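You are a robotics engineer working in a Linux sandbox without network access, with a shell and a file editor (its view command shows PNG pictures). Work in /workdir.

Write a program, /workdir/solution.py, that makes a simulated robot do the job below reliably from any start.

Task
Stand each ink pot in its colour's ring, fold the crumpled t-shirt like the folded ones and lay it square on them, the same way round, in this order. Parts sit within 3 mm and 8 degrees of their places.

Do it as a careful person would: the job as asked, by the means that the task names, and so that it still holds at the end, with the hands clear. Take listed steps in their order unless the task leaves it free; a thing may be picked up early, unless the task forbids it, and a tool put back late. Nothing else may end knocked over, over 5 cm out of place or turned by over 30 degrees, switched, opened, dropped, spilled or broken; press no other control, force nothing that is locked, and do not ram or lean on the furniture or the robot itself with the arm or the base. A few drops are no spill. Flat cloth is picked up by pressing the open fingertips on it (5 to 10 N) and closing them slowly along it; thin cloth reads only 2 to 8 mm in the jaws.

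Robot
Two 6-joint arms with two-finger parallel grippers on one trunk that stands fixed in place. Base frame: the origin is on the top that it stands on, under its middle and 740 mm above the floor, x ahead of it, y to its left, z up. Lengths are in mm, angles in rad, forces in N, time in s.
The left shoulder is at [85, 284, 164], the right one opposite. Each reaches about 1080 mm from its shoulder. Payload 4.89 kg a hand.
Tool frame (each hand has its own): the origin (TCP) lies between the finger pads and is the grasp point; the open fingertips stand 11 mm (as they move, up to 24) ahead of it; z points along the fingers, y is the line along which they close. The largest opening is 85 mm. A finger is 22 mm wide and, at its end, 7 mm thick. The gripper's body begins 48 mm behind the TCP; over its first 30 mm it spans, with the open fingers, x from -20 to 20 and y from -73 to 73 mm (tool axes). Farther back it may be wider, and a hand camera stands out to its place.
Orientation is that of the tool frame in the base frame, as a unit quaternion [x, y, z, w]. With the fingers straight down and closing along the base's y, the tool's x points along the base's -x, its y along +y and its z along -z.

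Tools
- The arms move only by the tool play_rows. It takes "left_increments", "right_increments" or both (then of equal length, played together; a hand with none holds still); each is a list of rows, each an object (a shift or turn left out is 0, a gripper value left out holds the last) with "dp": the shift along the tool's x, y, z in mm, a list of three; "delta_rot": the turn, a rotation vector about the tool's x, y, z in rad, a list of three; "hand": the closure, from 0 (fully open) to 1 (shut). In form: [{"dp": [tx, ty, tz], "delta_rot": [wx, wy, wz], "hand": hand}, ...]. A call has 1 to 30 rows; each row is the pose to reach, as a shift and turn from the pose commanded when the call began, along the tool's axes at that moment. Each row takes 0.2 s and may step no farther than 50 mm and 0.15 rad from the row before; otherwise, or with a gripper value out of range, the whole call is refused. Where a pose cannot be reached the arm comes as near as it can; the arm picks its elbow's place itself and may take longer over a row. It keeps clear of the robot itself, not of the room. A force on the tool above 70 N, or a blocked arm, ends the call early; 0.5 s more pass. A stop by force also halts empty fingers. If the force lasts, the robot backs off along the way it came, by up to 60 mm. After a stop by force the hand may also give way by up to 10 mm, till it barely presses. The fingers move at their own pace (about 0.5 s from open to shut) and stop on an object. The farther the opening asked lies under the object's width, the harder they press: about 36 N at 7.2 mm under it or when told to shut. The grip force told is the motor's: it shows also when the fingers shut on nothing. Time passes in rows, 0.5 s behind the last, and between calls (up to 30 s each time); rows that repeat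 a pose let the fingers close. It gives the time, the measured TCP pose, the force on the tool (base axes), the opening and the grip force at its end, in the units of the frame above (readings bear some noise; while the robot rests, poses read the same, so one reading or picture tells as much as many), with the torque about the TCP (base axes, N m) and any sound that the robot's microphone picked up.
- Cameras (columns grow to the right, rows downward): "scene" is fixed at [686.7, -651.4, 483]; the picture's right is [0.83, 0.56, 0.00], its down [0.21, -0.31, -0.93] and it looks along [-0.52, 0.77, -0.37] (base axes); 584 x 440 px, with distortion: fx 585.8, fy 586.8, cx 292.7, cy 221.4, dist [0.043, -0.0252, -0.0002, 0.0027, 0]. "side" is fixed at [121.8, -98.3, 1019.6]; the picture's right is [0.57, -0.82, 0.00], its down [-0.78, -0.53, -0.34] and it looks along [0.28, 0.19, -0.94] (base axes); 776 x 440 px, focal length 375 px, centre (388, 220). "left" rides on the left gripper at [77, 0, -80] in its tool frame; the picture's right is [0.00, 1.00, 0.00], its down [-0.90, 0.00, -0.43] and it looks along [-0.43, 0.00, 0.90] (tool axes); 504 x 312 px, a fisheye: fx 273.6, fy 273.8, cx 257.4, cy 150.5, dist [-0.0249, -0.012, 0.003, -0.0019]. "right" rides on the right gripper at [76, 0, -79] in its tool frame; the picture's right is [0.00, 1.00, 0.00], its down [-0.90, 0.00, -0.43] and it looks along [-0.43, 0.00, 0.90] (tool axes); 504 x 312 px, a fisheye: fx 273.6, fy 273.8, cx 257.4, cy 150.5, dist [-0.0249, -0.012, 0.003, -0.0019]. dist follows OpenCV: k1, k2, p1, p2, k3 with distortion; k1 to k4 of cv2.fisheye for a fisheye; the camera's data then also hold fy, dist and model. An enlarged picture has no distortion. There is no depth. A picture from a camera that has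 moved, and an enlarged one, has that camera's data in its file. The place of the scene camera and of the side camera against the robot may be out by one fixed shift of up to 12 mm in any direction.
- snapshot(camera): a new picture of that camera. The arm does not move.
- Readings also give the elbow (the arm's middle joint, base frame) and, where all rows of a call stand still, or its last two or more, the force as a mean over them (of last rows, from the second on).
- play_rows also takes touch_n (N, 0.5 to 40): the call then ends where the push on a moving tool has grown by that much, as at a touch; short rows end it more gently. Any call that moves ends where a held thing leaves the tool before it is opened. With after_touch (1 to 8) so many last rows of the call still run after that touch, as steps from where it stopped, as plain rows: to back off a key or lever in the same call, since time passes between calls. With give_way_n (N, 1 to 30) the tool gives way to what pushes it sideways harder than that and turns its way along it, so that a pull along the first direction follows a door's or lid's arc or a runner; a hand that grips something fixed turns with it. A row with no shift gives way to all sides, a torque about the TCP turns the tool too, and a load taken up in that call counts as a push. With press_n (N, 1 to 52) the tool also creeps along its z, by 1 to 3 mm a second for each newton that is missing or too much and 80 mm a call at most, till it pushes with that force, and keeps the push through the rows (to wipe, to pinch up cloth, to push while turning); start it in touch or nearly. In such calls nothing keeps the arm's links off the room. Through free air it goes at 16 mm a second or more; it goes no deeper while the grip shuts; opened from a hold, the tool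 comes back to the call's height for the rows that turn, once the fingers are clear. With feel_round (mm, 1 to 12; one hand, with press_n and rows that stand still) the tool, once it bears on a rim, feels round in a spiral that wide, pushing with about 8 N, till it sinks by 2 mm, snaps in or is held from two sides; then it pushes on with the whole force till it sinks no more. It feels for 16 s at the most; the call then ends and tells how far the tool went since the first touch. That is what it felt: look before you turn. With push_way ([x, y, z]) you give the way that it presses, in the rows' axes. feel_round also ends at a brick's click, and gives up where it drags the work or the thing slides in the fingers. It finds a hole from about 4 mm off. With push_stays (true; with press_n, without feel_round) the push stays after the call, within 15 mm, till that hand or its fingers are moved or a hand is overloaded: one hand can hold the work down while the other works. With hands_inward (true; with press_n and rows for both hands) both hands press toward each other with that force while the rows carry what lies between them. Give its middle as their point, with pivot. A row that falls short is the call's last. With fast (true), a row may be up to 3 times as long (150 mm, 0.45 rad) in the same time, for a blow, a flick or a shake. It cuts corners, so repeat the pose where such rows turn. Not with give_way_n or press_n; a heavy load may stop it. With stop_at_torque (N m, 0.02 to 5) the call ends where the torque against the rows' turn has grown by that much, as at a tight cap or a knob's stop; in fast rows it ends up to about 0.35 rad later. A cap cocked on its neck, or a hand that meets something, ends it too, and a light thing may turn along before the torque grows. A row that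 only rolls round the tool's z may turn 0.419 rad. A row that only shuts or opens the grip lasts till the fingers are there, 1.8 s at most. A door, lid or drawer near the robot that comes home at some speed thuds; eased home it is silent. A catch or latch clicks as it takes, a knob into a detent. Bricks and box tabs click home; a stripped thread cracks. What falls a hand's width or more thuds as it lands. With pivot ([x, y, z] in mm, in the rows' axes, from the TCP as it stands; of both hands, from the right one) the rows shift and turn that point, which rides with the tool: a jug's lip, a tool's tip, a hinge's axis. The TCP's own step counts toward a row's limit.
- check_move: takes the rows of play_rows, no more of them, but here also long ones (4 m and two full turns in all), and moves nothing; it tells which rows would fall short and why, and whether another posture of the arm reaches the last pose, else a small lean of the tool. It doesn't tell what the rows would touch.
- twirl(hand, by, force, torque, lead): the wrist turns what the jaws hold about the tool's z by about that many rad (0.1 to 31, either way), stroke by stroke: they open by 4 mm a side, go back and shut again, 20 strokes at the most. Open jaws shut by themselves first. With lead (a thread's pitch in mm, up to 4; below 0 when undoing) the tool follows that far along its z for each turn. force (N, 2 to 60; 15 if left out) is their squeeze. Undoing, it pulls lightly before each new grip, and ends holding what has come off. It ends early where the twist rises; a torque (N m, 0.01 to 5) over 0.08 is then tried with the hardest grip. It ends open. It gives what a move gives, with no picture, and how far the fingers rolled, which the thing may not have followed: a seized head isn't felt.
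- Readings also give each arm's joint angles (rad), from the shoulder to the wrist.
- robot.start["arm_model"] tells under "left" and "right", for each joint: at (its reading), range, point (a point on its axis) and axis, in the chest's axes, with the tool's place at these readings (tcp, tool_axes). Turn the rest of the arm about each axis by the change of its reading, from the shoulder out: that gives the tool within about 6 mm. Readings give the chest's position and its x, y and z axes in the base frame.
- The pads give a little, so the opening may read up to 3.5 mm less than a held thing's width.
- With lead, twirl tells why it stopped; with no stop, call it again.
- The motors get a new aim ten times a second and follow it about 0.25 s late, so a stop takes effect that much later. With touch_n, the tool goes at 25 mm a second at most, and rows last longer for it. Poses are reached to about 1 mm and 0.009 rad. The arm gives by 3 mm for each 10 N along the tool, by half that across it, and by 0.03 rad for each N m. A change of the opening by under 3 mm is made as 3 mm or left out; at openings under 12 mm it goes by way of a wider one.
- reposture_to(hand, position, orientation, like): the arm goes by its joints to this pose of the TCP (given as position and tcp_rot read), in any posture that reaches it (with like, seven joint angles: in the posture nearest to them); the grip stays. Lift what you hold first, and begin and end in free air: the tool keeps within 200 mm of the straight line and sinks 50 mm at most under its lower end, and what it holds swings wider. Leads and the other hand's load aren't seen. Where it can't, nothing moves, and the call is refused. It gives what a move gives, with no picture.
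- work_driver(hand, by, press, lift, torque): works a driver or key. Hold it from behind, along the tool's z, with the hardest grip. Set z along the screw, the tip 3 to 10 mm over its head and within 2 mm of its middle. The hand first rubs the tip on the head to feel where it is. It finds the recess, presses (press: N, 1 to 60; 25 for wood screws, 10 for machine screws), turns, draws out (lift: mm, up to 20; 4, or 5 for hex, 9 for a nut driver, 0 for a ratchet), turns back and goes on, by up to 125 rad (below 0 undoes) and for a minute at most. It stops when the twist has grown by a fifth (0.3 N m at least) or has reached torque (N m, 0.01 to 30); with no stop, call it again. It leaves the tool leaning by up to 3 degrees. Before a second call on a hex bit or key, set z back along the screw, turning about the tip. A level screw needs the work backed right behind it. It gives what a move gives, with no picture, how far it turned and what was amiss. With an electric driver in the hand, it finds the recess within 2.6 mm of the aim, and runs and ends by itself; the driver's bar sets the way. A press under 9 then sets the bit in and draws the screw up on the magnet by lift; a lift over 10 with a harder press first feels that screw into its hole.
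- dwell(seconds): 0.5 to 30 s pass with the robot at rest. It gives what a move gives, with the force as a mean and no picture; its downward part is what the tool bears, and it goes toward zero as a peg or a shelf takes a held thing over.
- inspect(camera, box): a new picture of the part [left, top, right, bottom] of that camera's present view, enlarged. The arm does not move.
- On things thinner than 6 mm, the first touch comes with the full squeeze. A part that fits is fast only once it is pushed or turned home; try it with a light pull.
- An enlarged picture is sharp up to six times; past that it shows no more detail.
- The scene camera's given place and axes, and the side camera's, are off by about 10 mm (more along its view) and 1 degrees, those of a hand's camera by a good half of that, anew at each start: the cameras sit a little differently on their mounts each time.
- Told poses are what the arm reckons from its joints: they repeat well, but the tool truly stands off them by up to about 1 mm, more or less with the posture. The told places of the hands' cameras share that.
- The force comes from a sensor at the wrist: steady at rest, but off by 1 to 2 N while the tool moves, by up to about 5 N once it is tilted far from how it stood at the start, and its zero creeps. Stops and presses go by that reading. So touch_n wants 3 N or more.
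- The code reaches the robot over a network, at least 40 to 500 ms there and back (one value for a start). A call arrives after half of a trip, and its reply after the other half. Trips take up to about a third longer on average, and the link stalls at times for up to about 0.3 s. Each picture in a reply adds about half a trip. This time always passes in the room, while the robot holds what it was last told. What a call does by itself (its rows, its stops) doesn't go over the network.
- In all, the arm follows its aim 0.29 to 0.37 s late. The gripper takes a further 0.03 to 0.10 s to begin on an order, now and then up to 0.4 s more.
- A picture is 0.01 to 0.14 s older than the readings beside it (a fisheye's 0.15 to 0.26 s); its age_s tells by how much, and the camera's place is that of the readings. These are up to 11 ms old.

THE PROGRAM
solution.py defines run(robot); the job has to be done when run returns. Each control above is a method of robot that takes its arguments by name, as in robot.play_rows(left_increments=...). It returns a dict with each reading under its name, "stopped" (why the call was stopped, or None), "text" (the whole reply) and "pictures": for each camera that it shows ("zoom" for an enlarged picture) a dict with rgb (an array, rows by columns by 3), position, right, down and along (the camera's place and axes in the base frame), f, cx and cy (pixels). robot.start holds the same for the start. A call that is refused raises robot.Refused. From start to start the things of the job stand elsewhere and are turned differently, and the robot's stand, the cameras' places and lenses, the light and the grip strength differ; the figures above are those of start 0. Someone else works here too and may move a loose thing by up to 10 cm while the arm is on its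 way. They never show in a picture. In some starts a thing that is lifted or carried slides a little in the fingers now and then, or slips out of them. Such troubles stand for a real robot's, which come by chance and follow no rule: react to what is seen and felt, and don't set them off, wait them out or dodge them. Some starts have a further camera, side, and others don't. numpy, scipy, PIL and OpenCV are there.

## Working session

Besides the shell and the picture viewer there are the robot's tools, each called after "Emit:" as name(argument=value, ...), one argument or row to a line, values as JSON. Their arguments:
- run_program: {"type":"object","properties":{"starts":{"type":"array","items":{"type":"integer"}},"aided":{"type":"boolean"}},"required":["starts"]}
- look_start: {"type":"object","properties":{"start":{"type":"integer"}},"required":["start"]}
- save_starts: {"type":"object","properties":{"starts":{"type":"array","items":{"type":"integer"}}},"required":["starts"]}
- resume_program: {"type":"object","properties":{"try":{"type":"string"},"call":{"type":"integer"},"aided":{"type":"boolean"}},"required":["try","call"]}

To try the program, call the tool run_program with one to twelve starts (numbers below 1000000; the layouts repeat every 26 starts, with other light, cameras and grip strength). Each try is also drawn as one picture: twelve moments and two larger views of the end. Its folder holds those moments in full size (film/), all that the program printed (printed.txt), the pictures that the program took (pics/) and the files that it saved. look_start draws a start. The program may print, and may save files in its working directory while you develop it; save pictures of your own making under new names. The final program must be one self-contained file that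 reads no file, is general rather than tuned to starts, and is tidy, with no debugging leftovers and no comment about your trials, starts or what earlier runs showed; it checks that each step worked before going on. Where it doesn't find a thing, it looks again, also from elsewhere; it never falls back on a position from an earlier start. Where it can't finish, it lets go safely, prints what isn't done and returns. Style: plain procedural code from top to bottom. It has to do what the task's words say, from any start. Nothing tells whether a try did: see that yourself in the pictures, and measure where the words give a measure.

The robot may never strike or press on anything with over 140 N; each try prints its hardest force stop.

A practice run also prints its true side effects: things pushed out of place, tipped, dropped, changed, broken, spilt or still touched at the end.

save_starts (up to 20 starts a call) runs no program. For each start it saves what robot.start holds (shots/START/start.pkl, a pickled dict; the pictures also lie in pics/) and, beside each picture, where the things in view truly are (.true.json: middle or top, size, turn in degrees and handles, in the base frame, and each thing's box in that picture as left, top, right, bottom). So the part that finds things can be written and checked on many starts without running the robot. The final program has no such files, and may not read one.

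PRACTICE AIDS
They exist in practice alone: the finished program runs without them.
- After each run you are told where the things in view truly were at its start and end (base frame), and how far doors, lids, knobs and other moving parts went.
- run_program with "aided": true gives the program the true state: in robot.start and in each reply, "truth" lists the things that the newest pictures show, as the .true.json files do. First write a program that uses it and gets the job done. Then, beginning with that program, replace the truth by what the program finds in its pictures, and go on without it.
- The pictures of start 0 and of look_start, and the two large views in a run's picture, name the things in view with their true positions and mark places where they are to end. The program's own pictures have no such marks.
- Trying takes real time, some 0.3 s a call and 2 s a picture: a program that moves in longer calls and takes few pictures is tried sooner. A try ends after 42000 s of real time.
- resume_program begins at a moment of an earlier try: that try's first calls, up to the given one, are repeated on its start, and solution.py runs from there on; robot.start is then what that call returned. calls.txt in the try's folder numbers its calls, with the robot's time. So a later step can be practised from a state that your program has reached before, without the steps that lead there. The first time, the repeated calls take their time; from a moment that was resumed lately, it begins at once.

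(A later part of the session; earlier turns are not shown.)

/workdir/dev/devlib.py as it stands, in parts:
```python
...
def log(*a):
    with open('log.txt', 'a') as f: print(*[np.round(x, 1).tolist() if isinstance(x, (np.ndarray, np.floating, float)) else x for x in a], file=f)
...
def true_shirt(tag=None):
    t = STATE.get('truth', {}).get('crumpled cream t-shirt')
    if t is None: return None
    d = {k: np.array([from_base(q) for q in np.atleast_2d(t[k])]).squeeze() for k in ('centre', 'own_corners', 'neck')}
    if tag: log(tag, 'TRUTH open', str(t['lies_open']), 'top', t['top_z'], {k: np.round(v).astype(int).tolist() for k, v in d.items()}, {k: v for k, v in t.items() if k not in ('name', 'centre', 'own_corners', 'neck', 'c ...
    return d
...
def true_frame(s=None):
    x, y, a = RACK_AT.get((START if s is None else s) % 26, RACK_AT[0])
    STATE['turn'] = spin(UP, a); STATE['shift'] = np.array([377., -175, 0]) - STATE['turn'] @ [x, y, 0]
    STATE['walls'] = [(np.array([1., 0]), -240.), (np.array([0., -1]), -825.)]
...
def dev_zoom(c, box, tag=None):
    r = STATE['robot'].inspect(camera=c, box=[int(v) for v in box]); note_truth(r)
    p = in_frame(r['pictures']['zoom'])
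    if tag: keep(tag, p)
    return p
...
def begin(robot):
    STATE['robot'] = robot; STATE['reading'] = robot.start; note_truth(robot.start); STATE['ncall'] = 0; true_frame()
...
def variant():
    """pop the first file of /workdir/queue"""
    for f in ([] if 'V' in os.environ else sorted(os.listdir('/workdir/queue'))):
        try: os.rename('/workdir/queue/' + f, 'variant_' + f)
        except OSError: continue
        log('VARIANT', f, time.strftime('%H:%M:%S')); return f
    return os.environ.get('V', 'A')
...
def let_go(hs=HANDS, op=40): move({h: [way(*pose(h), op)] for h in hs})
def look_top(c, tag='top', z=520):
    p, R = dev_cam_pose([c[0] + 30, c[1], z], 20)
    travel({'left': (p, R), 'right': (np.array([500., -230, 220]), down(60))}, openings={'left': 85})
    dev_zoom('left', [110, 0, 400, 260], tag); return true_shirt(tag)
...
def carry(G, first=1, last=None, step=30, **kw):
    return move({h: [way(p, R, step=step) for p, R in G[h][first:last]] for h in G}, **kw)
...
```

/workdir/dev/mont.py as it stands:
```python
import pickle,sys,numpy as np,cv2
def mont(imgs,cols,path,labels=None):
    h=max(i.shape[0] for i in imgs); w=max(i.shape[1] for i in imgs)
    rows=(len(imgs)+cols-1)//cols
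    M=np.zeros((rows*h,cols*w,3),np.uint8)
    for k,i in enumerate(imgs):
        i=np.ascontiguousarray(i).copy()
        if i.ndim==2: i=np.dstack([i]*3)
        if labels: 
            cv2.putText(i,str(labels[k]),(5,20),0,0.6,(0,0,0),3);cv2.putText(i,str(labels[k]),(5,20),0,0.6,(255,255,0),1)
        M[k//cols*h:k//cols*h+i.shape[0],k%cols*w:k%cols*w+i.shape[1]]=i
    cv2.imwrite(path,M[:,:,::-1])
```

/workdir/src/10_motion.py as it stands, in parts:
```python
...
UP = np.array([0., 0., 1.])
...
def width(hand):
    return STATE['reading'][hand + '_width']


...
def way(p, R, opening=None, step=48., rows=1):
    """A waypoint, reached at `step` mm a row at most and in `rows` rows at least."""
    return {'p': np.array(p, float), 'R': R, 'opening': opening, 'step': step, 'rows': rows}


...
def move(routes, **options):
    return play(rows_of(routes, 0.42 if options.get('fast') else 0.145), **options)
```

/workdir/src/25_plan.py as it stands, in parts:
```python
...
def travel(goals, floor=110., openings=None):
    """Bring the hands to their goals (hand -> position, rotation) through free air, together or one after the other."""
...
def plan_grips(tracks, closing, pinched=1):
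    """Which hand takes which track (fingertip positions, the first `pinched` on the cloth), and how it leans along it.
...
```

```bash
cd /workdir; cat dev/devlib.py dev/x2.py dev/cam0.py dev/build.sh dev/brief.sh dev/tops.py dev/m.py
```

```text
import os, time, pickle, json
START = int(os.getcwd().split('start')[-1].split('_')[0]) if 'start' in os.getcwd() else 0
T0 = time.time()
def log(*a):
    with open('log.txt', 'a') as f: print(*[np.round(x, 1).tolist() if isinstance(x, (np.ndarray, np.floating, float)) else x for x in a], file=f)
def log_call(paths, options):
    r = STATE['reading']; STATE['ncall'] = STATE.get('ncall', 0) + 1
    log(f"  #{STATE['ncall']} t={r['time_s']} real={time.time()-T0:.0f} rows={len(next(iter(paths.values())))}", options or '',
        *[f"{h[0]}:{np.round(pose(h)[0]).astype(int).tolist()} err={np.linalg.norm(pose(h)[0]-paths[h][-1][0]):.1f} F={np.round(force(h),1).tolist()} w={width(h)} g={r[h+'_finger_force']}" for h in paths], (r['stopped'] or '')[:90], r.get('sound') or '')
def note_truth(r):
    STATE['ncall'] = STATE.get('ncall', 0) + 1
    for t in r.get('truth') or []: STATE.setdefault('truth', {})[t['name']] = t
def true_shirt(tag=None):
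    t = STATE.get('truth', {}).get('crumpled cream t-shirt')
    if t is None: return None
    d = {k: np.array([from_base(q) for q in np.atleast_2d(t[k])]).squeeze() for k in ('centre', 'own_corners', 'neck')}
    if tag: log(tag, 'TRUTH open', str(t['lies_open']), 'top', t['top_z'], {k: np.round(v).astype(int).tolist() for k, v in d.items()}, {k: v for k, v in t.items() if k not in ('name', 'centre', 'own_corners', 'neck', 'corners', 'top_z', 'lies_open', 'box')})
    return d
RACK_AT = {0:(377,-175,0),1:(285,-36,45),2:(532,211,45),3:(327,-325,0),5:(327,-225,0),9:(214,-107,45),11:(532,211,45),12:(567,246,45),14:(567,246,45),15:(532,211,45),16:(567,246,45),21:(532,211,45),22:(277,-175,0),23:(377,-275,0),24:(327,-225,0),25:(327,-225,0)}
def true_frame(s=None):
    x, y, a = RACK_AT.get((START if s is None else s) % 26, RACK_AT[0])
    STATE['turn'] = spin(UP, a); STATE['shift'] = np.array([377., -175, 0]) - STATE['turn'] @ [x, y, 0]
    STATE['walls'] = [(np.array([1., 0]), -240.), (np.array([0., -1]), -825.)]
def dev_snap(c, tag=None):
    r = STATE['robot'].snapshot(camera=c); note_truth(r)
    p = in_frame(r['pictures'][c])
    if tag: keep(tag, p)
    return p
def dev_zoom(c, box, tag=None):
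    r = STATE['robot'].inspect(camera=c, box=[int(v) for v in box]); note_truth(r)
    p = in_frame(r['pictures']['zoom'])
    if tag: keep(tag, p)
    return p
def keep(tag, p):
    os.makedirs('my', exist_ok=True)
    STATE['nkeep'] = STATE.get('nkeep', 0) + 1
    n = f"my/{STATE['nkeep']:03d}_{tag}"
    cv2.imwrite(n + '.png', p['rgb'][:, :, ::-1])
    json.dump({k: (v.tolist() if isinstance(v, np.ndarray) else v) for k, v in p.items() if k in ('position','right','down','along','f','fy','cx','cy','dist','model','hand','tool_p','tool_R')}, open(n + '.json', 'w'))
def in_frame(p):
    p = dict(p); p['position'] = from_base(p['position'])
    for k in ('right', 'down', 'along'): p[k] = STATE['turn'] @ np.array(p[k], float)
    return p
def dev_cam_pose(eye, yaw, tilt=0.):
    R = down(yaw, tilt - 25.5)
    return np.array(eye, float) - R @ [77., 0, -80], R
def true_pots(robot):
    COL = ('black', 'teal', 'green', 'orange', 'red'); T = STATE['truth']; last = None
    for attempt in range(9):
        rack = from_base(T['ink pot rack']['centre']) if 'ink pot rack' in T else np.array([377., -175, 0])
        rings = {c: rack[:2] + [(k - 2) * 54.3, 0] for k, c in enumerate(COL)}
        P = {c: from_base(T[c + ' ink pot']['centre'])[:2] for c in COL}
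        todo = [c for c in COL if np.linalg.norm(P[c] - rings[c]) > 12]
        if not todo: break
        c = max(todo, key=lambda c: min([np.linalg.norm(P[c] - P[o]) for o in todo if o != c] + [200])); p = P[c]; ring = rings[c]
        others = [P[o] for o in todo if o != c] + [rack[:2] + [x, 10] for x in range(-130, 131, 20)] + list(true_shirt()['own_corners'][:, :2])
        best = None
        for h in ('right', 'left'):
            for yaw in range(-180, 180, 15):
                room = min(np.linalg.norm(o - (p + s * 38 * direction(yaw + 90))) for o in others for s in (-1, 1))
                for yaw2 in (0, 180):
                    c2 = min(clearance(h, at(q, z), down(y)) for q, y in ((p, yaw), (ring, yaw2), ((p + ring) / 2, yaw + wrap(yaw2 - yaw) / 2)) for z in (42, 125))
                    score = min(room - 35, 15) * 3 + min(c2, 30) * 3 - abs(wrap(yaw - yaw2)) / 10 - abs(wrap(yaw - outward(h, p))) / 10 + 20 * (h == last)
                    if best is None or score > best[0]: best = score, h, yaw, yaw2, room, c2
        _, h, yaw, yaw2, room, c2 = best; log('pot', c, h, yaw, yaw2, room, c2)
        if last not in (None, h):
            a = heading(STATE['turn'][:, 0]); move({last: [way(at(from_base(ARM_BASE[last])[:2] + 520 * direction(a), 300), down(a))]})
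        last = h; R, R2 = down(yaw), down(yaw2)
        move({h: [way(at(p, 125), R, 55)]})
        dev_snap(h, 'pot'); p = from_base(T[c + ' ink pot']['centre'])[:2]
        move({h: [way(at(p, 100), R), way(at(p, 80), R, rows=2), way(at(p, 42), R, step=12)]})
        move({h: [way(at(p, 42), R, 0)]})
        move({h: [way(at(p, 125), R), way(at(ring, 125), R2), way(at(ring, 78), R2)]})
        dev_snap(h, 'held')
        q = from_base(T[c + ' ink pot']['centre']); off = (q - pose(h)[0])[:2]; log('held off', q - pose(h)[0])
        if np.linalg.norm(off) < 15:
            move({h: [way(at(ring - off, 72), R2), way(at(ring - off, 40), R2, step=8)]}, touch_n=6)
        q = pose(h)[0]
        move({h: [way(q, R2, 50), way(at(q, 125), R2)]})
        dev_snap(h, 'put')
def begin(robot):
    STATE['robot'] = robot; STATE['reading'] = robot.start; note_truth(robot.start); STATE['ncall'] = 0; true_frame()
def pinch_pose(h, xy, yaw, base=0.):
    best = (-1e9,)
    for y in (yaw, yaw + 180):
        for pitch in range(-50, 51, 5):
            R = down(y, pitch); z = base + TIP * np.cos(np.radians(pitch)) + 11 * abs(np.sin(np.radians(pitch)))
            p = at(np.array(xy) - TIP * R[:2, 2], z)
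            room = min(clearance(h, p, R), clearance(h, p + 80 * UP, R))
            score = min(room, 20) * 5 - abs(pitch) - abs(wrap(y - outward(h, p))) / 10
            if score > best[0]: best = score, p, R, room, pitch
    log('pinch', h, best[1], 'room', best[3], 'pitch', best[4])
    return best[1], best[2]
def dev_pinch(G, op, deep=0.):
    move({h: [way(p + 70 * UP, R, op)] for h, (p, R) in G.items()})
    move({h: [way(p + 10 * UP, R, step=35), way(p - (1 + deep) * UP, R, step=6), way(p + (0.5 - deep) * UP, R, 0, rows=3), way(p + (0.5 - deep) * UP, R, 0)] for h, (p, R) in G.items()})
def top_look(h, c, z=520, tag='top', extra=None, yaw=0):
    p, R = dev_cam_pose([c[0] + 30, c[1], z], yaw)
    routes = {h: [way(pose(h)[0] + 70 * UP, pose(h)[1]), way(p, R, 85)]}
    if extra: routes[other_hand(h)] = [way(pose(other_hand(h))[0] + 70 * UP, pose(other_hand(h))[1]), extra]
    move(routes); dev_zoom(h, [110, 0, 400, 260], tag); true_shirt(tag)
def variant():
    """pop the first file of /workdir/queue"""
    for f in ([] if 'V' in os.environ else sorted(os.listdir('/workdir/queue'))):
        try: os.rename('/workdir/queue/' + f, 'variant_' + f)
        except OSError: continue
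        log('VARIANT', f, time.strftime('%H:%M:%S')); return f
    return os.environ.get('V', 'A')
def pinch1(h, p, R, op, touch=4, above=60, pre=()):
    move({h: list(pre) + [way(p + above * UP, R, op), way(p + 14 * UP, R, step=40)]})
    return play({h: [(p + z * UP, R, None) for z in (9, 4, -1, -6)] + [(p - 5.5 * UP, R, 18), (p - 5 * UP, R, 0)]}, touch_n=touch, after_touch=2)
def pinch2(G, op, deep=0.):
    move({h: [way(p + 60 * UP, R, op), way(p + 10 * UP, R, step=40), way(p - (1 + deep) * UP, R, step=6), way(p + (0.5 - deep) * UP, R, 0, rows=1)] for h, (p, R) in G.items()})
def tip_way(tip, R, op=None, **kw):
    return way(np.array(tip, float) - TIP * R[:, 2], R, op, **kw)
def pinch_press(h, p, R, op, press=7, above=60, pre=()):
    move({h: list(pre) + [way(p + above * UP, R, op), way(p + 6 * UP, R, step=30)]})
    q = pose(h)[0]
    return play({h: [(q, R, g) for g in (None, None, None, None, 0)]}, press_n=press)
def peek(h, tag='mid'):
    dev_zoom(h, [120, 20, 400, 230], tag); true_shirt(tag)
def aim_pose(eye, target, roll=0.):
    d = unit(np.array(target, float) - eye); yaw = heading(d); tilt = np.degrees(np.arccos(-d[2]))
    return dev_cam_pose(eye, yaw, tilt)
def go(*ws, **kw): return move({h: [w[h] for w in ws] for h in HANDS}, **kw)
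def let_go(hs=HANDS, op=40): move({h: [way(*pose(h), op)] for h in hs})
def look_top(c, tag='top', z=520):
    p, R = dev_cam_pose([c[0] + 30, c[1], z], 20)
    travel({'left': (p, R), 'right': (np.array([500., -230, 220]), down(60))}, openings={'left': 85})
    dev_zoom('left', [110, 0, 400, 260], tag); return true_shirt(tag)
def grip_pair(tracks, closing, op=32, deep=0., inward=None):
    tracks = np.array(tracks, float); tracks[..., 2] = np.maximum(tracks[..., 2], 0)
    cost, G = plan_grips(tracks, closing)
    log('plan', cost, {h: [np.round(np.r_[p, R[:2, 2] * 57]).astype(int).tolist() for p, R in G[h][:1] + G[h][-1:]] for h in G})
    travel({h: (G[h][0][0] + 50 * UP, G[h][0][1]) for h in G}, 90, {h: op for h in G})
    todo = list(G)
    for attempt in range(3):
        S = {h: G[h][0] for h in todo}
        move({h: [way(p + 10 * UP, R, op + 6 * attempt, step=40), way(p - (deep + attempt) * UP, R, step=6), way(p + (1.5 - deep - attempt) * UP, R, 0)] for h, (p, R) in S.items()})
        todo = [h for h in G if width(h) < 1]
        if not todo: return G
        move({h: [way(pose(h)[0] + 25 * UP, pose(h)[1], op + 6)] for h in todo})
    for h in G: dev_zoom(h, [120, 20, 400, 230], 'miss')
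    raise GiveUp('missed')
def carry(G, first=1, last=None, step=30, **kw):
    return move({h: [way(p, R, step=step) for p, R in G[h][first:last]] for h in G}, **kw)
def shirt_frame(t):
    hem = t['own_corners'][:2, :2].mean(0); neck = t['neck'][:2]; U = unit(neck - hem); V = np.array([-U[1], U[0]])
    F = lambda u, v, z=0.: at(neck + u * U + v * V, z); inv = lambda p: np.array([(p[:2] - neck) @ U, (p[:2] - neck) @ V])
    q = np.array([inv(p) for p in t['own_corners']]); log('uv', q)
    hems = sorted(q[:2], key=lambda a: -a[1]); tips = sorted(q[2:], key=lambda a: -a[1])
    return F, heading(U), dict(zip((1, -1), hems)), dict(zip((1, -1), tips))
def run(robot):
    try: chain(robot)
    except GiveUp as e: log('GAVE UP', str(e))
def chain(robot):
    begin(robot); v = START // 26 % 4; FAKE = os.environ.get('V'); log('VARIANT', v)
    if not FAKE: true_pots(robot)
    move({'left': [way(*dev_cam_pose([400, 260, 450], 30))], 'right': [way([450, -120, 200], down(45))]})
    dev_snap('left', 'heap'); t = true_shirt('heap')
    a = heading(t['own_corners'][3] - t['own_corners'][2]) + 65.2
    f = lambda q: at(t['centre'][:2] + spin(UP, a)[:2, :2] @ (np.array(q, float) - [307, 216]), 1)
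    yc = 170
    O = [(440, 370), (465, 295), (555, 280), (455, 205), (320, 186), (325, 53), (312, 10)] if v != 2 else [(480, 362), (560, 320), (560, 250), (450, 175), (310, 140), (312, 30), (340, 8)]
    path = [(390, 150), (370, 372)] + O
    first = [f((303, 320)), f((378, 120) if v != 3 else (356, 128))]
    G = grip_pair([[p, p + 45 * UP] + [[x, yc + s * (180 if k == 0 else 205), z] for k, (x, z) in enumerate(path)] for s, p in zip((1, -1), first)], [a + 115, a + (80 if v != 3 else 100)], 48, 1)
    def settle(G, n):
        for h in G:
            yaw = 0 if abs(wrap(heading(-G[h][0][1][:, 0]))) < 90 else 180
            for k in range(n, len(G[h])): p, R = G[h][k]; G[h][k] = tip_pose(p + TIP * R[:, 2], down(yaw))
    settle(G, 2)
    carry(G, 1, 4, 48); carry(G, 4, None, 149, fast=True); let_go(op=45)
    t = look_top((350, 170))
    if not FAKE:
        hem = t['own_corners'][:2, :2]; V = unit(hem[np.argmax(hem[:, 1])] - hem[np.argmin(hem[:, 1])]); V = unit(V + direction(86)); U = np.array([V[1], -V[0]]); neck = t['neck'][:2]
    else: neck, U, V = np.array([232., 165]), np.array([1., 0]), np.array([0., 1])
    yc = 145; half = (100, 85, 100, 118)[v]; edge = (half - 58) * 0.42
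    path = [(280, 120)] + [(x + 25, z) for x, z in [[310, 494], [196, 452], [198, 457], [220, 388], [288, 290], [367, 184], [459, 82], [492, 22], [507, 9]]]
    a = heading(U)
    G = grip_pair([[at(neck + (edge + (12 if v == 1 else 14)) * U + s * half * V, 0)] + [[x, yc + s * half, z] for x, z in path] for s in (1, -1)], [a + 65, a - 65] if v == 1 else [a, a], 40 if v == 1 else 32)
    carry(G, 1, 3, 48); dev_snap('scene', 'mid'); true_shirt('hang')
    carry(G, 3, None, 149, fast=True); let_go()
    t = look_top((350, yc))
    if FAKE: t = {'own_corners': np.array([[135., 0, 0], [135, 290, 0], [485, 375, 0], [485, -85, 0]]), 'neck': np.array([560., 145, 0])}
    for s in (1, -1):
        F, a, hems, tips = shirt_frame(t)
        tracks = []
        for u, e in ((hems[s][0] + 18, abs(hems[s][1])), (tips[s][0] - 18, abs(tips[s][1]) - 10)):
            if e < 125: raise GiveUp('not flat')
            r = e - 14 - 92
            tracks.append([F(u, s * (e - 14))] + [F(u, s * (92 + k * r), z * r + 8 + 6 * (k < 0)) for k, z in ((0.6, 0.5), (0, 0.8), (-0.6, 0.5), (-1, 0))])
        G = grip_pair(tracks, [a + 90] * 2, 34)
        carry(G); dev_snap('scene', 'mid'); let_go(op=30)
        t1 = look_top((350, yc))
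        if not FAKE:
            d = t1['neck'] - t['neck']; log('neck moved', d)
            keep_ = [k for k in range(4) if s * ((t['own_corners'][k] - t['neck'])[:2] @ direction(a + 90)) < 0]
            new = t['own_corners'] + d
            if s == 1:
                for k in range(4): new[k] = t1['own_corners'][k] if k in keep_ else t['own_corners'][k] + (t1['own_corners'] - t['own_corners'])[k ^ 1]
            else: new = t['own_corners'] + d
            t = {'neck': t1['neck'], 'own_corners': new}
    F, a, hems, tips = shirt_frame(t); L = -(hems[1][0] + hems[-1][0]) / 2; r = L / 2 - 15
    G = grip_pair([[F(-20, s * 68, 2)] + [F(-L / 2 + k * r, s * 68, z * r + 10 + 15 * (k < 0)) for k, z in ((0.7, 0.4), (0, 0.85), (-0.7, 0.45), (-1, 0))] for s in (1, -1)], [a, a], op=42)
    carry(G, 1, 3, 40); dev_snap('scene', 'mid'); carry(G, 3, None, 40); let_go(op=30)
    look_top((300, yc))
import numpy as np, cv2, json, pickle, glob
def project(pic, pts):
    d = np.asarray(pts, float) - pic['position']
    x, y, z = d @ pic['right'], d @ pic['down'], d @ pic['along']
    k = pic.get('dist')
    if pic.get('model') == 'fisheye':
        r = np.hypot(x, y) + 1e-9
        t = np.minimum(np.arctan2(r, z), 1.35)
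        s = t*(1 + k[0]*t**2 + k[1]*t**4 + k[2]*t**6 + k[3]*t**8)/r
        x, y = x*s, y*s
    else:
        z = np.maximum(z, 1.)
        x, y = x/z, y/z
        if k is not None:
            q = np.minimum(x*x + y*y, 1.)
            s = 1 + k[0]*q + k[1]*q*q + k[4]*q**3
            x, y = x*s + 2*k[2]*x*y + k[3]*(q + 2*x*x), y*s + k[2]*(q + 2*y*y) + 2*k[3]*x*y
    return np.stack([pic['cx'] + pic['f']*x, pic['cy'] + pic.get('fy', pic['f'])*y], -1)
def rays(pic, px):
    px = np.asarray(px, float)
    x, y = (px[..., 0]-pic['cx'])/pic['f'], (px[..., 1]-pic['cy'])/pic.get('fy', pic['f'])
    z = np.ones_like(x); k = pic.get('dist')
    if pic.get('model') == 'fisheye':
        r = np.hypot(x, y) + 1e-9; t = r
        for _ in range(8): t = r/(1 + k[0]*t**2 + k[1]*t**4 + k[2]*t**6 + k[3]*t**8)
        x, y, z = x*np.sin(t)/r, y*np.sin(t)/r, np.cos(t)
    elif k is not None:
        x0, y0 = x, y
        for _ in range(6):
            q = x*x + y*y; s = 1 + k[0]*q + k[1]*q*q + k[4]*q**3
            x, y = (x0 - 2*k[2]*x*y - k[3]*(q + 2*x*x))/s, (y0 - k[2]*(q + 2*y*y) - 2*k[3]*x*y)/s
    d = x[..., None]*pic['right'] + y[..., None]*pic['down'] + z[..., None]*pic['along']
    return d/np.linalg.norm(d, axis=-1, keepdims=True)
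def on_plane(pic, px, z):
    d = rays(pic, px)
    return pic['position'] + d*((z-pic['position'][2])/np.minimum(d[..., 2:], -1e-3))
def load(png):
    p = json.load(open(png[:-4]+'.json'))
    for k in ('position', 'right', 'down', 'along', 'dist'):
        if k in p: p[k] = np.array(p[k])
    p['rgb'] = cv2.imread(png)[:, :, ::-1].copy()
    return p
RACK = {0:(377,-175,0),1:(285,-36,45),2:(532,211,45),3:(327,-325,0),5:(327,-225,0),9:(214,-107,45),11:(532,211,45),12:(567,246,45),14:(567,246,45),15:(532,211,45),16:(567,246,45),21:(532,211,45),22:(277,-175,0),23:(377,-275,0),24:(327,-225,0),25:(377,-225,0)}
def t2b(s, p):
    x, y, a = RACK.get(s % 26, RACK[0]); a = -np.radians(a)
    R = np.array([[np.cos(a), -np.sin(a), 0], [np.sin(a), np.cos(a), 0], [0, 0, 1]])
    return (np.asarray(p, float)-[377, -175, 0]) @ R.T + [x, y, 0]
def ortho(pic, s, x0, x1, y0, y1, res, z=0., grid=100):
    X, Y = np.meshgrid(np.arange(x0, x1, res), np.arange(y0, y1, res), indexing='ij')
    uv = project(pic, t2b(s, np.dstack([X, Y, X*0+z]))).astype(np.float32)
    im = cv2.remap(pic['rgb'], uv[..., 0], uv[..., 1], cv2.INTER_LINEAR)
    if grid:
        for x in range(int(np.ceil(x0/grid))*grid, x1, grid):
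            r = int((x-x0)/res); im[r, ::4] = (255, 0, 255); cv2.putText(im, str(x), (2, r), 0, .35, (255, 255, 0))
        for y in range(int(np.ceil(y0/grid))*grid, y1, grid):
            c = int((y-y0)/res); im[::4, c] = (255, 0, 255); cv2.putText(im, str(y), (c, im.shape[0]-4), 0, .35, (255, 255, 0))
    return im
#!/bin/bash
# build.sh extra files...
cd /workdir; cat src/[0-9]*.py dev/devlib.py "$@" > solution.py; python3 -m py_compile solution.py && echo built; date
#!/bin/bash
# brief.sh RUN: pinch results, stops and truth lines after the heap
for d in $(ls -d /workdir/runs/$1_* | sort -t t -k3 -n); do echo "== $(basename $d)"; sed -n '/^heap TRUTH/,$p' $d/log.txt | grep -v '^plan\|travel\|^uv\|^heap' | awk '/TRUTH/{sub(/.centre.: \[[^]]*\], /,""); sub(/.own_corners.: /,""); print; next} /^  #/{ if ($0 ~ /rows=[45] / && $0 ~ /w=[0-9]\./ || /stopped/) {gsub(/ err=[0-9.]*/,""); gsub(/real=[0-9]* /,""); print substr($0,1,170)}; next} {print}'; tail -2 $d/log.txt | grep -o 't=[0-9.]* real=[0-9]*' | tail -1; done
#!/usr/bin/env python3
"tops.py run tag [x0 x1 y0 y1 res cols]: top-down views of the last picture with that tag in every start of a run"
import sys,glob,os; sys.path.insert(0,'/workdir/dev')
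import numpy as np,cv2
from cam0 import load,project; from mont import mont
run,tag=sys.argv[1:3]; a=[float(v) for v in sys.argv[3:]] or [100,640,-200,420,1.6,4]
ims=[];labs=[]
for d in sorted(glob.glob(f'/workdir/runs/{run}_*'),key=lambda d:int(d.split('start')[-1].split('_')[0])):
    fs=sorted(glob.glob(f'{d}/my/*_{tag}.png'))
    if not fs: continue
    p=load(fs[int(os.environ.get('K',-1))])
    X,Y=np.meshgrid(np.arange(a[0],a[1],a[4]),np.arange(a[2],a[3],a[4]),indexing='ij')
    uv=project(p,np.dstack([X,Y,X*0+float(os.environ.get('Z',5))])).astype(np.float32)
    im=cv2.remap(p['rgb'],uv[...,0],uv[...,1],cv2.INTER_LINEAR)
    for x in range(int(np.ceil(a[0]/100))*100,int(a[1]),100):
        for y in range(int(np.ceil(a[2]/100))*100,int(a[3]),100): cv2.circle(im,(int((y-a[2])/a[4]),int((x-a[0])/a[4])),1,(255,0,255),-1)
    ims.append(im);labs.append(d.split('start')[-1])
mont(ims,int(a[5]),'/workdir/view/a.png',labs)
#!/usr/bin/env python3
"m.py out cols files..."
import sys,cv2,os
sys.path.insert(0,'/workdir/dev')
from mont import mont
sc=float(os.environ.get('SC',1))
fs=sys.argv[3:]
ims=[cv2.imread(f)[:,:,::-1] for f in fs]
if sc!=1: ims=[cv2.resize(i,None,fx=sc,fy=sc,interpolation=cv2.INTER_AREA) for i in ims]
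mont(ims,int(sys.argv[2]),'/workdir/view/'+sys.argv[1]+'.png',[os.path.basename(f)[:-4] for f in fs])
```

```bash
cd /workdir; ls runs; ls runs/007_start1/my runs/012*/my runs/013*/my runs/011*/my runs/010*/my| grep -v json; cat runs/007_start1/calls.txt | tail -14 | cut -c1-150
```

```text
003_start0
004_start0
005_start12
005_start2
005_start3
005_start9
006_start0
006_start10
006_start13
006_start17
006_start18
006_start19
006_start20
006_start26
006_start4
006_start6
006_start7
006_start8
007_start1
008_start1
009_start1
010_start1
011_start1
012_start1
013_start1
014_start1
015_start1
016_start1
017_start1
018_start1
019_start105
019_start27
019_start53
019_start79
runs/007_start1/my:
001_pot.png
002_held.png
003_put.png
004_pot.png
005_held.png
006_put.png
007_pot.png
008_held.png
009_put.png
010_pot.png
011_held.png
012_put.png
013_pot.png
014_held.png
015_put.png
016_heap.png
017_top.png

runs/010_start1/my:
001_mid.png
002_mid.png
003_top.png

runs/011_start1/my:
001_mid.png

runs/012_start1/my:
001_mid.png
002_top.png

runs/013_start1/my:
001_mid.png
002_mid.png
003_top.png
42 64.5 s play_rows
43 64.6 s snapshot
44 66.4 s play_rows
45 67.7 s play_rows
46 67.7 s snapshot
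47 71.9 s play_rows
48 72.0 s snapshot
49 75.1 s play_rows
50 87.7 s play_rows
51 90.6 s play_rows
52 92.9 s play_rows
53 95.1 s play_rows
54 98.0 s play_rows
55 98.0 s inspect
```

View /workdir/start0/pics/000_side.png

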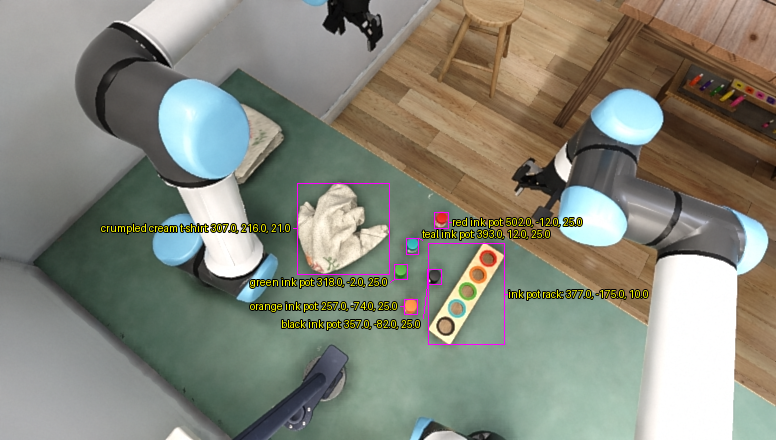

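```bash
cd /workdir; SC=0.78 python3 dev/m.py a 3 runs/007_start1/my/017_top.png runs/012_start1/my/002_top.png runs/013_start1/my/003_top.png runs/007_start1/my/016_heap.png runs/012_start1/my/001_mid.png runs/013_start1/my/002_mid.png; cat runs/009_start1/log.txt runs/010_start1/log.txt runs/011_start1/log.txt| cut -c1-220 | head -50
```

```text
VARIANT B 14:08:41
  #1 t=102.0 real=48 rows=13  l:[376, 348, 28] err=2.8 F=[-1.2, -2.9, 8.3] w=2.0 g=30.3 r:[394, -3, 32] err=5.8 F=[-0.1, 0.5, 15.3] w=6.8 g=7.2  
  #2 t=104.0 real=90 rows=5  l:[420, 350, 111] err=2.3 F=[-0.1, -1.1, -1.0] w=2.0 g=31.1 r:[430, -6, 108] err=5.6 F=[-0.0, 0.6, 0.3] w=5.6 g=3.8  
mid TRUTH open 0.59 top 102.0 {'centre': [384, 155, 36], 'own_corners': [[225, -30, 4], [199, 262, 2], [442, 365, 63], [470, -48, 53]], 'neck': [404, 171, 11]} {}
  #4 t=106.0 real=135 rows=5  l:[488, 351, 36] err=0.7 F=[0.5, -1.2, -0.1] w=2.0 g=30.9 r:[498, -5, 35] err=0.8 F=[0.1, -0.1, 1.4] w=5.6 g=3.5  
mid TRUTH open 0.67 top 34.0 {'centre': [439, 151, 8], 'own_corners': [[280, -46, 4], [226, 259, 9], [503, 368, 10], [546, -55, 4]], 'neck': [445, 169, 6]} {}
  #6 t=107.2 real=158 rows=1  l:[488, 351, 35] err=0.2 F=[0.6, -1.0, -0.4] w=40.0 g=0.0 r:[498, -5, 35] err=0.2 F=[0.2, -0.6, 1.4] w=40.4 g=0.0  
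  #7 t=110.9 real=177 rows=10  l:[392, 181, 414] err=1.1 F=[-0.6, -0.8, 0.6] w=84.8 g=0.3 r:[498, -251, 300] err=2.0 F=[-0.4, 0.2, -0.1] w=40.4 g=0.1  
top TRUTH open 0.7 top 32.0 {'centre': [441, 152, 7], 'own_corners': [[280, -46, 5], [226, 259, 9], [506, 377, 9], [545, -60, 2]], 'neck': [444, 169, 6]} {}
VARIANT A 14:14:13
  #1 t=100.3 real=7 rows=7  r:[371, -43, 199] err=1.2 F=[-0.4, -1.0, -0.1] w=45.6 g=0.1  
  #2 t=103.2 real=17 rows=11  l:[338, 162, 35] err=2.2 F=[-0.1, -0.6, 0.1] w=48.0 g=0.0  
  #3 t=106.7 real=92 rows=5 {'press_n': 7} l:[339, 162, 28] err=7.4 F=[0.4, -0.1, 7.4] w=3.6 g=31.4  
  #4 t=107.8 real=112 rows=2  l:[344, 161, 66] err=3.4 F=[0.1, -0.6, -0.8] w=3.6 g=31.1  
mid TRUTH open 0.6 top 58.0 {'centre': [330, 167, 13], 'own_corners': [[149, 31, 15], [165, 300, 3], [405, 377, 7], [420, -57, 4]], 'neck': [332, 162, 39]} {}
  #6 t=109.9 real=152 rows=6  l:[462, 161, 93] err=1.2 F=[0.4, -0.6, -0.7] w=3.6 g=31.8  
mid TRUTH open 0.49 top 90.0 {'centre': [390, 164, 20], 'own_corners': [[257, 90, 5], [245, 232, 26], [408, 368, 6], [400, -48, 3]], 'neck': [460, 162, 65]} {}
  #8 t=111.3 real=193 rows=3  l:[521, 163, 42] err=1.0 F=[0.0, -0.6, -0.2] w=3.6 g=31.1  
  #9 t=112.4 real=219 rows=1  l:[522, 163, 42] err=1.1 F=[0.6, -0.6, 0.0] w=40.4 g=0.1  
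  #10 t=115.6 real=249 rows=12  l:[394, 183, 415] err=1.0 F=[0.0, -0.7, 0.8] w=85.2 g=0.0 r:[499, -250, 300] err=0.8 F=[-0.4, 0.3, 0.6] w=45.6 g=0.1  
top TRUTH open 0.49 top 45.0 {'centre': [429, 163, 12], 'own_corners': [[306, 86, 5], [291, 217, 25], [421, 357, 7], [410, -32, 9]], 'neck': [507, 164, 12]} {}
VARIANT B 14:19:17
  #1 t=100.2 real=8 rows=7  r:[371, -42, 200] err=1.4 F=[-0.5, -1.2, -0.2] w=45.6 g=0.1  
  #2 t=102.7 real=21 rows=9  l:[328, 161, 37] err=2.4 F=[0.0, -0.7, 1.3] w=48.0 g=0.0  
  #3 t=109.2 real=124 rows=5 {'press_n': 7} l:[326, 162, 28] err=8.9 F=[0.5, -1.2, 6.8] w=0.0 g=16.0  
  #4 t=110.4 real=135 rows=2  l:[351, 162, 65] err=3.3 F=[-0.6, -0.6, 0.6] w=0.0 g=16.3  
mid TRUTH open 0.64 top 33.0 {'centre': [331, 168, 7], 'own_corners': [[145, 13, 4], [159, 299, 2], [405, 380, 7], [421, -60, 4]], 'neck': [308, 162, 6]} {}
```

View /workdir/view/a.png

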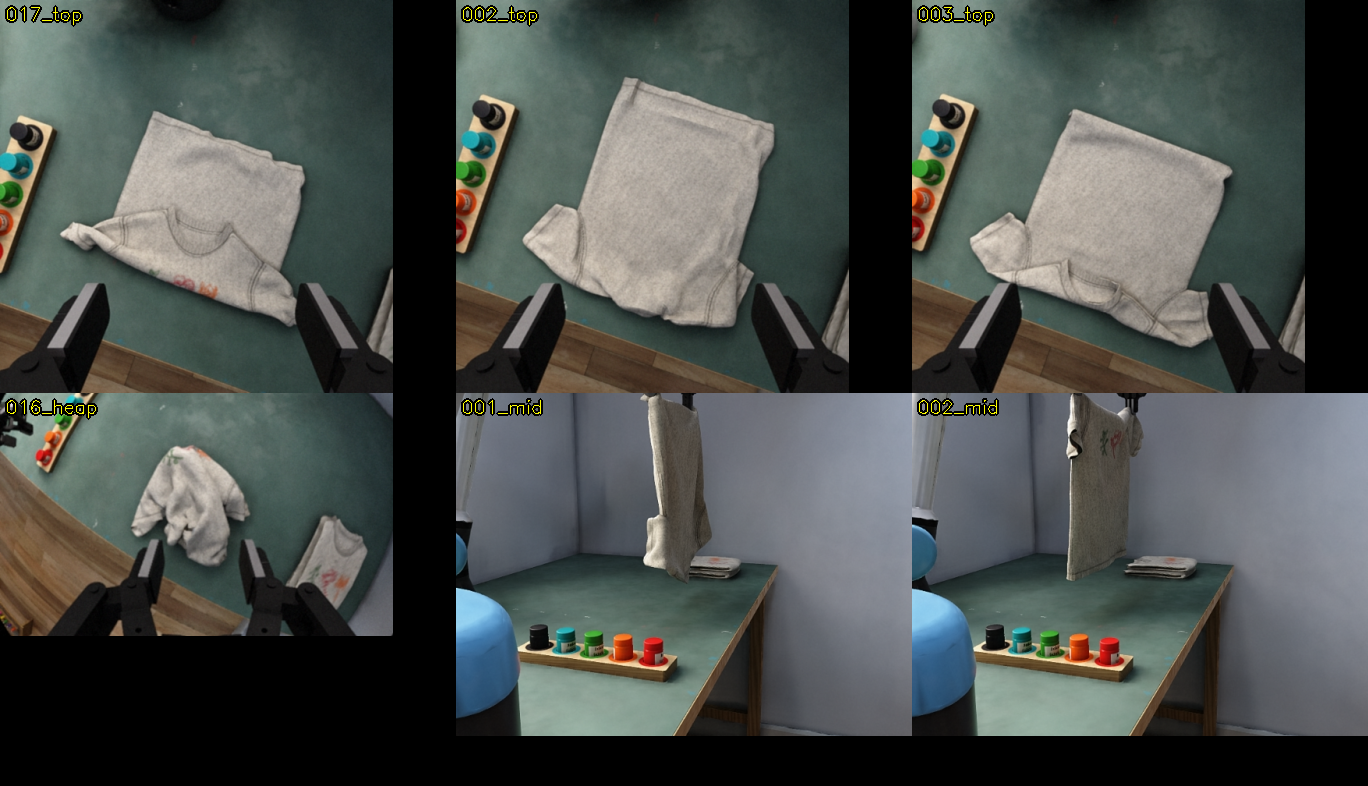

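```bash
cd /workdir; cat > dev/x3.py <<'EOF'
def chain(robot):
    begin(robot); true_frame(1); v = variant()
    _, closing, op, z0, du = v.split('_'); closing, op, z0, du = map(float, (closing, op, z0, du))
    tracks = [[[308 + du, 162 + s * 100, z0], [315 + du, 162 + s * 100, 45], [415, 162 + s * 100, 75], [480, 162 + s * 100, 45], [530 - du, 162 + s * 100, 12]] for s in (1, -1)]
    cost, G = plan_grips(np.array(tracks, float), [closing] * 2)
    travel({h: (G[h][0][0] + 50 * UP, G[h][0][1]) for h in G}, 90, {h: op for h in G})
    S = {h: G[h][0] for h in G}
    move({h: [way(p + 10 * UP, R, op, step=40), way(p - 1.5 * UP, R, step=6), way(p, R, 0)] for h, (p, R) in S.items()})
    if max(width(h) for h in G) < 1: return
    carry(G, 1, 3)
    dev_zoom('scene', [120, 60, 440, 300], 'mid'); true_shirt('mid')
    carry(G, 3)
    let_go()
    look_top((350, 170))
def run(robot):
    try: chain(robot)
    except GiveUp as e: log('GAVE UP', str(e))
EOF
dev/build.sh dev/x3.py; rm -f queue/*; touch queue/a_90_40_5_48 queue/b_90_40_2.5_48; cat dev/fake.py | head -50
```

```text
built
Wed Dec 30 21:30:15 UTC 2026
"""Kinematic stand-in for the robot: checks row limits and reports low clearances; pictures are the start's."""
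import pickle, json, sys, os, numpy as np, copy
from scipy.spatial.transform import Rotation
class Refused(Exception): pass
class Fake:
    Refused = Refused
    def __init__(s, n, M):
        s.M = M; s.start = pickle.load(open(f'/workdir/shots/{n%26}/start.pkl', 'rb')); T = {}
        for c in s.start['pictures']:
            for t in json.load(open(f'/workdir/shots/{n%26}/pics/000_{c}.true.json'))['things']: T[t['name']] = t
        s.start['truth'] = list(T.values()); s.r = {k: v for k, v in s.start.items() if k != 'pictures'}; s.worst = 1e9
    def play_rows(s, left_increments=None, right_increments=None, **o):
        M = s.M; r = dict(s.r); lim = 3 if o.get('fast') else 1; P = {}
        for h, rows in (('left', left_increments), ('right', right_increments)):
            p0, R0 = np.array(r[h+'_position']), Rotation.from_quat(r[h+'_tcp_rot']).as_matrix(); P[h] = [(p0, R0)]
            if not rows: continue
            assert len(rows) <= 30
            for w in rows:
                p, R = p0 + R0 @ w['dp'], R0 @ Rotation.from_rotvec(w['delta_rot']).as_matrix()
                assert np.linalg.norm(p - P[h][-1][0]) <= 50*lim and M['angle_between'](R, P[h][-1][1]) <= .15*lim, 'step'
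                P[h].append((p, R))
                if 'hand' in w: r[h+'_width'] = max(4., 85*(1-w['hand']))
            r[h+'_position'] = p.tolist(); r[h+'_tcp_rot'] = Rotation.from_matrix(R).as_quat().tolist()
        n = max(map(len, P.values())); worst = (1e9,)
        for i in range(1, n):
            Q = {h: (M['from_base'](P[h][min(i, len(P[h])-1)][0]), M['STATE']['turn'] @ P[h][min(i, len(P[h])-1)][1]) for h in P}
            for h in P:
                if len(P[h]) > 1:
                    o_ = M['other_hand'](h); c = M['clearance'](h, *Q[h]); c2 = M['clearance'](h, *Q[h], M['arm_balls'](o_, *Q[o_])[0][0])
                    if c2 < worst[0]: worst = (c2, 'arms' if c2 < c else 'room', h, i, np.round(Q[h][0]).tolist())
        if worst[0] < 8: print('   LOW', M['START'], 'call', M['STATE'].get('ncall', 0)+1, round(worst[0]), worst[1:])
        r['time_s'] = round(r['time_s'] + .2*(n-1) + .7, 1); s.r = r
        return r
    def snapshot(s, camera): return {'pictures': {camera: s.start['pictures'][camera]}}
    def inspect(s, camera, box): return {'pictures': {'zoom': s.start['pictures'][camera]}}
if __name__ == '__main__':
    for n in map(int, sys.argv[1:]):
        d = f'/tmp/fake_start{n}'; os.system(f'rm -rf {d}; mkdir -p {d}'); os.chdir(d)
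        M = {}; exec(compile(open('/workdir/solution.py').read(), 'solution.py', 'exec'), M); f = Fake(n, M)
        if os.environ.get('AT'):
            M['true_frame'](n); S = M['STATE']
            for h, p in zip(('left', 'right'), eval(os.environ['AT'])):
                for d in (f.start, f.r): d[h+'_position'] = (S['turn'].T @ (p - S['shift'])).tolist(); d[h+'_tcp_rot'] = Rotation.from_matrix(S['turn'].T @ M['down'](0)).as_quat().tolist()
        M['run'](f); print(n, 'time', f.r['time_s'])
```

Emit:
resume_program(
  try="007_start1",
  call=55,
  aided=true,
)

```text
start 1: the program ran to its end; ended at 114 s after 8 calls; force stops 0; side effects: none; picture: runs/020_start1/film.png
truly, at the start (base frame, mm): red ink pot middle [381.0, 58.0, 25.0], turned 75.0 degrees; orange ink pot middle [442.0, -134.0, 25.0], turned -171.0 degrees; green ink pot middle [552.0, 36.0, 25.0], turned 86.0 degrees; teal ink pot middle [452.0, 34.0, 25.0], turned 47.0 degrees; black ink pot middle [499.0, -10.0, 25.0], turned 166.0 degrees; crumpled cream t-shirt middle [588.0, 244.0, 21.0], its own corners (two of the hem, then the upper outer ends) [[618.0, 215.0, 3.0], [639.0, 226.0, 2.0], [631.0, 330.0, 1.0], [629.0, 113.0, 2.0]], the middle of its top edge [561.0, 202.0, 1.0], 29% lying open; folded cream t-shirt middle [832.0, 532.0, 31.0], turned 46.0 degrees; folded cream t-shirt middle [822.0, 537.0, 10.0], turned 44.0 degrees
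truly, at the end (base frame, mm): red ink pot middle [362.0, -113.0, 30.0], turned 74.0 degrees; orange ink pot middle [324.0, -74.0, 30.0], turned -171.0 degrees; green ink pot middle [285.0, -36.0, 30.0], turned 41.0 degrees; teal ink pot middle [247.0, 2.0, 30.0], turned 47.0 degrees; black ink pot middle [209.0, 41.0, 30.0], turned 163.0 degrees; crumpled cream t-shirt middle [526.0, 199.0, 6.0], its own corners (two of the hem, then the upper outer ends) [[266.0, 223.0, 4.0], [472.0, 432.0, 2.0], [706.0, 308.0, 17.0], [426.0, 46.0, 19.0]], the middle of its top edge [565.0, 152.0, 9.0], 76% lying open; ink pot rack middle [285.0, -36.0, 10.0], turned 45.0 degrees
```

Emit:
resume_program(
  try="007_start1",
  call=55,
  aided=true,
)

```text
start 1: the program ran to its end; ended at 114 s after 8 calls; force stops 0; side effects: none; picture: runs/021_start1/film.png
truly, at the start (base frame, mm): red ink pot middle [381.0, 58.0, 25.0], turned 75.0 degrees; orange ink pot middle [442.0, -134.0, 25.0], turned -171.0 degrees; green ink pot middle [552.0, 36.0, 25.0], turned 86.0 degrees; teal ink pot middle [452.0, 34.0, 25.0], turned 47.0 degrees; black ink pot middle [499.0, -10.0, 25.0], turned 166.0 degrees; crumpled cream t-shirt middle [588.0, 244.0, 21.0], its own corners (two of the hem, then the upper outer ends) [[618.0, 215.0, 3.0], [639.0, 226.0, 2.0], [631.0, 330.0, 1.0], [629.0, 113.0, 2.0]], the middle of its top edge [561.0, 202.0, 1.0], 29% lying open; folded cream t-shirt middle [832.0, 532.0, 31.0], turned 46.0 degrees; folded cream t-shirt middle [822.0, 537.0, 10.0], turned 44.0 degrees
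truly, at the end (base frame, mm): red ink pot middle [362.0, -113.0, 30.0], turned 74.0 degrees; orange ink pot middle [324.0, -74.0, 30.0], turned -171.0 degrees; green ink pot middle [285.0, -36.0, 30.0], turned 41.0 degrees; teal ink pot middle [247.0, 2.0, 30.0], turned 47.0 degrees; black ink pot middle [209.0, 41.0, 30.0], turned 163.0 degrees; crumpled cream t-shirt middle [577.0, 151.0, 7.0], its own corners (two of the hem, then the upper outer ends) [[346.0, 159.0, 4.0], [567.0, 377.0, 9.0], [715.0, 284.0, 4.0], [435.0, 18.0, 2.0]], the middle of its top edge [565.0, 159.0, 6.0], 60% lying open; ink pot rack middle [285.0, -36.0, 10.0], turned 45.0 degrees
```

```bash
cd /workdir; cat runs/02[01]*/log.txt | cut -c1-230; SC=0.6 python3 dev/m.py a 4 runs/02[01]*/my/*.png
```

```text
VARIANT a_90_40_5_48 21:44:11
   travel room 45.1
  #1 t=102.4 real=808 rows=17  l:[357, 261, 79] err=1.0 F=[0.3, -0.6, 0.4] w=40.0 g=0.1 r:[357, 62, 78] err=1.8 F=[-0.1, -0.7, 0.6] w=40.4 g=0.1  
  #2 t=104.6 real=865 rows=4  l:[356, 261, 29] err=1.0 F=[0.3, -1.6, 1.5] w=2.0 g=30.6 r:[356, 62, 30] err=1.0 F=[-0.1, 1.7, 3.2] w=3.2 g=30.7  
  #3 t=106.3 real=918 rows=5  l:[415, 262, 99] err=0.3 F=[0.0, -1.3, -0.2] w=2.0 g=30.5 r:[415, 62, 98] err=1.0 F=[-0.4, 0.8, 0.4] w=3.2 g=31.4  
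mid TRUTH open 0.67 top 87.0 {'centre': [345, 167, 20], 'own_corners': [[146, 11, 3], [159, 298, 2], [402, 370, 12], [378, -18, 4]], 'neck': [373, 152, 69]} {}
  #5 t=108.2 real=969 rows=5  l:[482, 262, 36] err=0.3 F=[-0.3, -1.8, 0.5] w=2.0 g=30.6 r:[483, 62, 36] err=1.0 F=[0.1, 0.8, 1.4] w=3.2 g=30.8  
  #6 t=109.3 real=996 rows=1  l:[482, 262, 36] err=0.0 F=[-0.1, -0.8, 0.4] w=40.0 g=0.0 r:[483, 62, 36] err=0.9 F=[0.0, 0.0, 0.8] w=40.0 g=0.1  
   travel room 61.6
  #7 t=113.4 real=1029 rows=17  l:[414, 183, 415] err=1.7 F=[-0.3, -0.7, 0.5] w=84.8 g=0.0 r:[499, -230, 220] err=1.2 F=[-0.1, 0.1, 0.2] w=40.0 g=0.0  
top TRUTH open 0.76 top 35.0 {'centre': [381, 162, 6], 'own_corners': [[180, -5, 4], [178, 288, 2], [431, 366, 17], [419, -17, 19]], 'neck': [442, 156, 9]} {}
VARIANT b_90_40_2.5_48 21:49:03
   travel room 45.1
  #1 t=102.3 real=13 rows=17  l:[357, 261, 76] err=2.0 F=[0.3, -0.8, 0.3] w=40.0 g=0.1 r:[357, 63, 75] err=1.8 F=[-0.1, -0.5, 0.8] w=40.4 g=0.0  
  #2 t=104.5 real=68 rows=4  l:[356, 261, 28] err=2.1 F=[0.6, -5.2, 6.0] w=5.6 g=31.1 r:[357, 64, 30] err=4.1 F=[0.3, 4.9, 6.8] w=5.6 g=30.6  
  #3 t=106.2 real=140 rows=5  l:[414, 260, 96] err=4.0 F=[-0.1, -7.4, -0.3] w=5.6 g=30.9 r:[415, 62, 96] err=3.0 F=[-0.4, 7.0, 0.2] w=5.6 g=30.4  
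mid TRUTH open 0.54 top 89.0 {'centre': [392, 164, 40], 'own_corners': [[233, 6, 4], [233, 302, 3], [409, 346, 4], [416, -29, 1]], 'neck': [374, 159, 72]} {}
  #5 t=108.1 real=214 rows=5  l:[483, 263, 38] err=2.3 F=[-0.3, -9.5, 1.3] w=5.6 g=30.7 r:[482, 63, 38] err=2.4 F=[0.3, 8.1, 1.8] w=5.6 g=30.5  
  #6 t=110.2 real=280 rows=1  l:[483, 261, 37] err=2.0 F=[0.1, -0.6, 0.0] w=40.4 g=0.0 r:[483, 65, 39] err=1.8 F=[0.2, 0.2, 0.3] w=40.4 g=0.1  
   travel room 61.7
  #7 t=114.3 real=307 rows=17  l:[414, 178, 414] err=4.0 F=[-0.4, -0.4, 0.3] w=85.2 g=0.0 r:[500, -231, 224] err=4.3 F=[0.4, 0.4, 0.6] w=40.8 g=0.0  
top TRUTH open 0.6 top 32.0 {'centre': [451, 164, 7], 'own_corners': [[282, 6, 4], [284, 316, 9], [455, 355, 4], [445, -31, 2]], 'neck': [437, 161, 6]} {}
```

```bash
cd /workdir; SC=0.6 python3 dev/m.py a 4 runs/02[01]*/my/*.png
```

```text
(no output)
```

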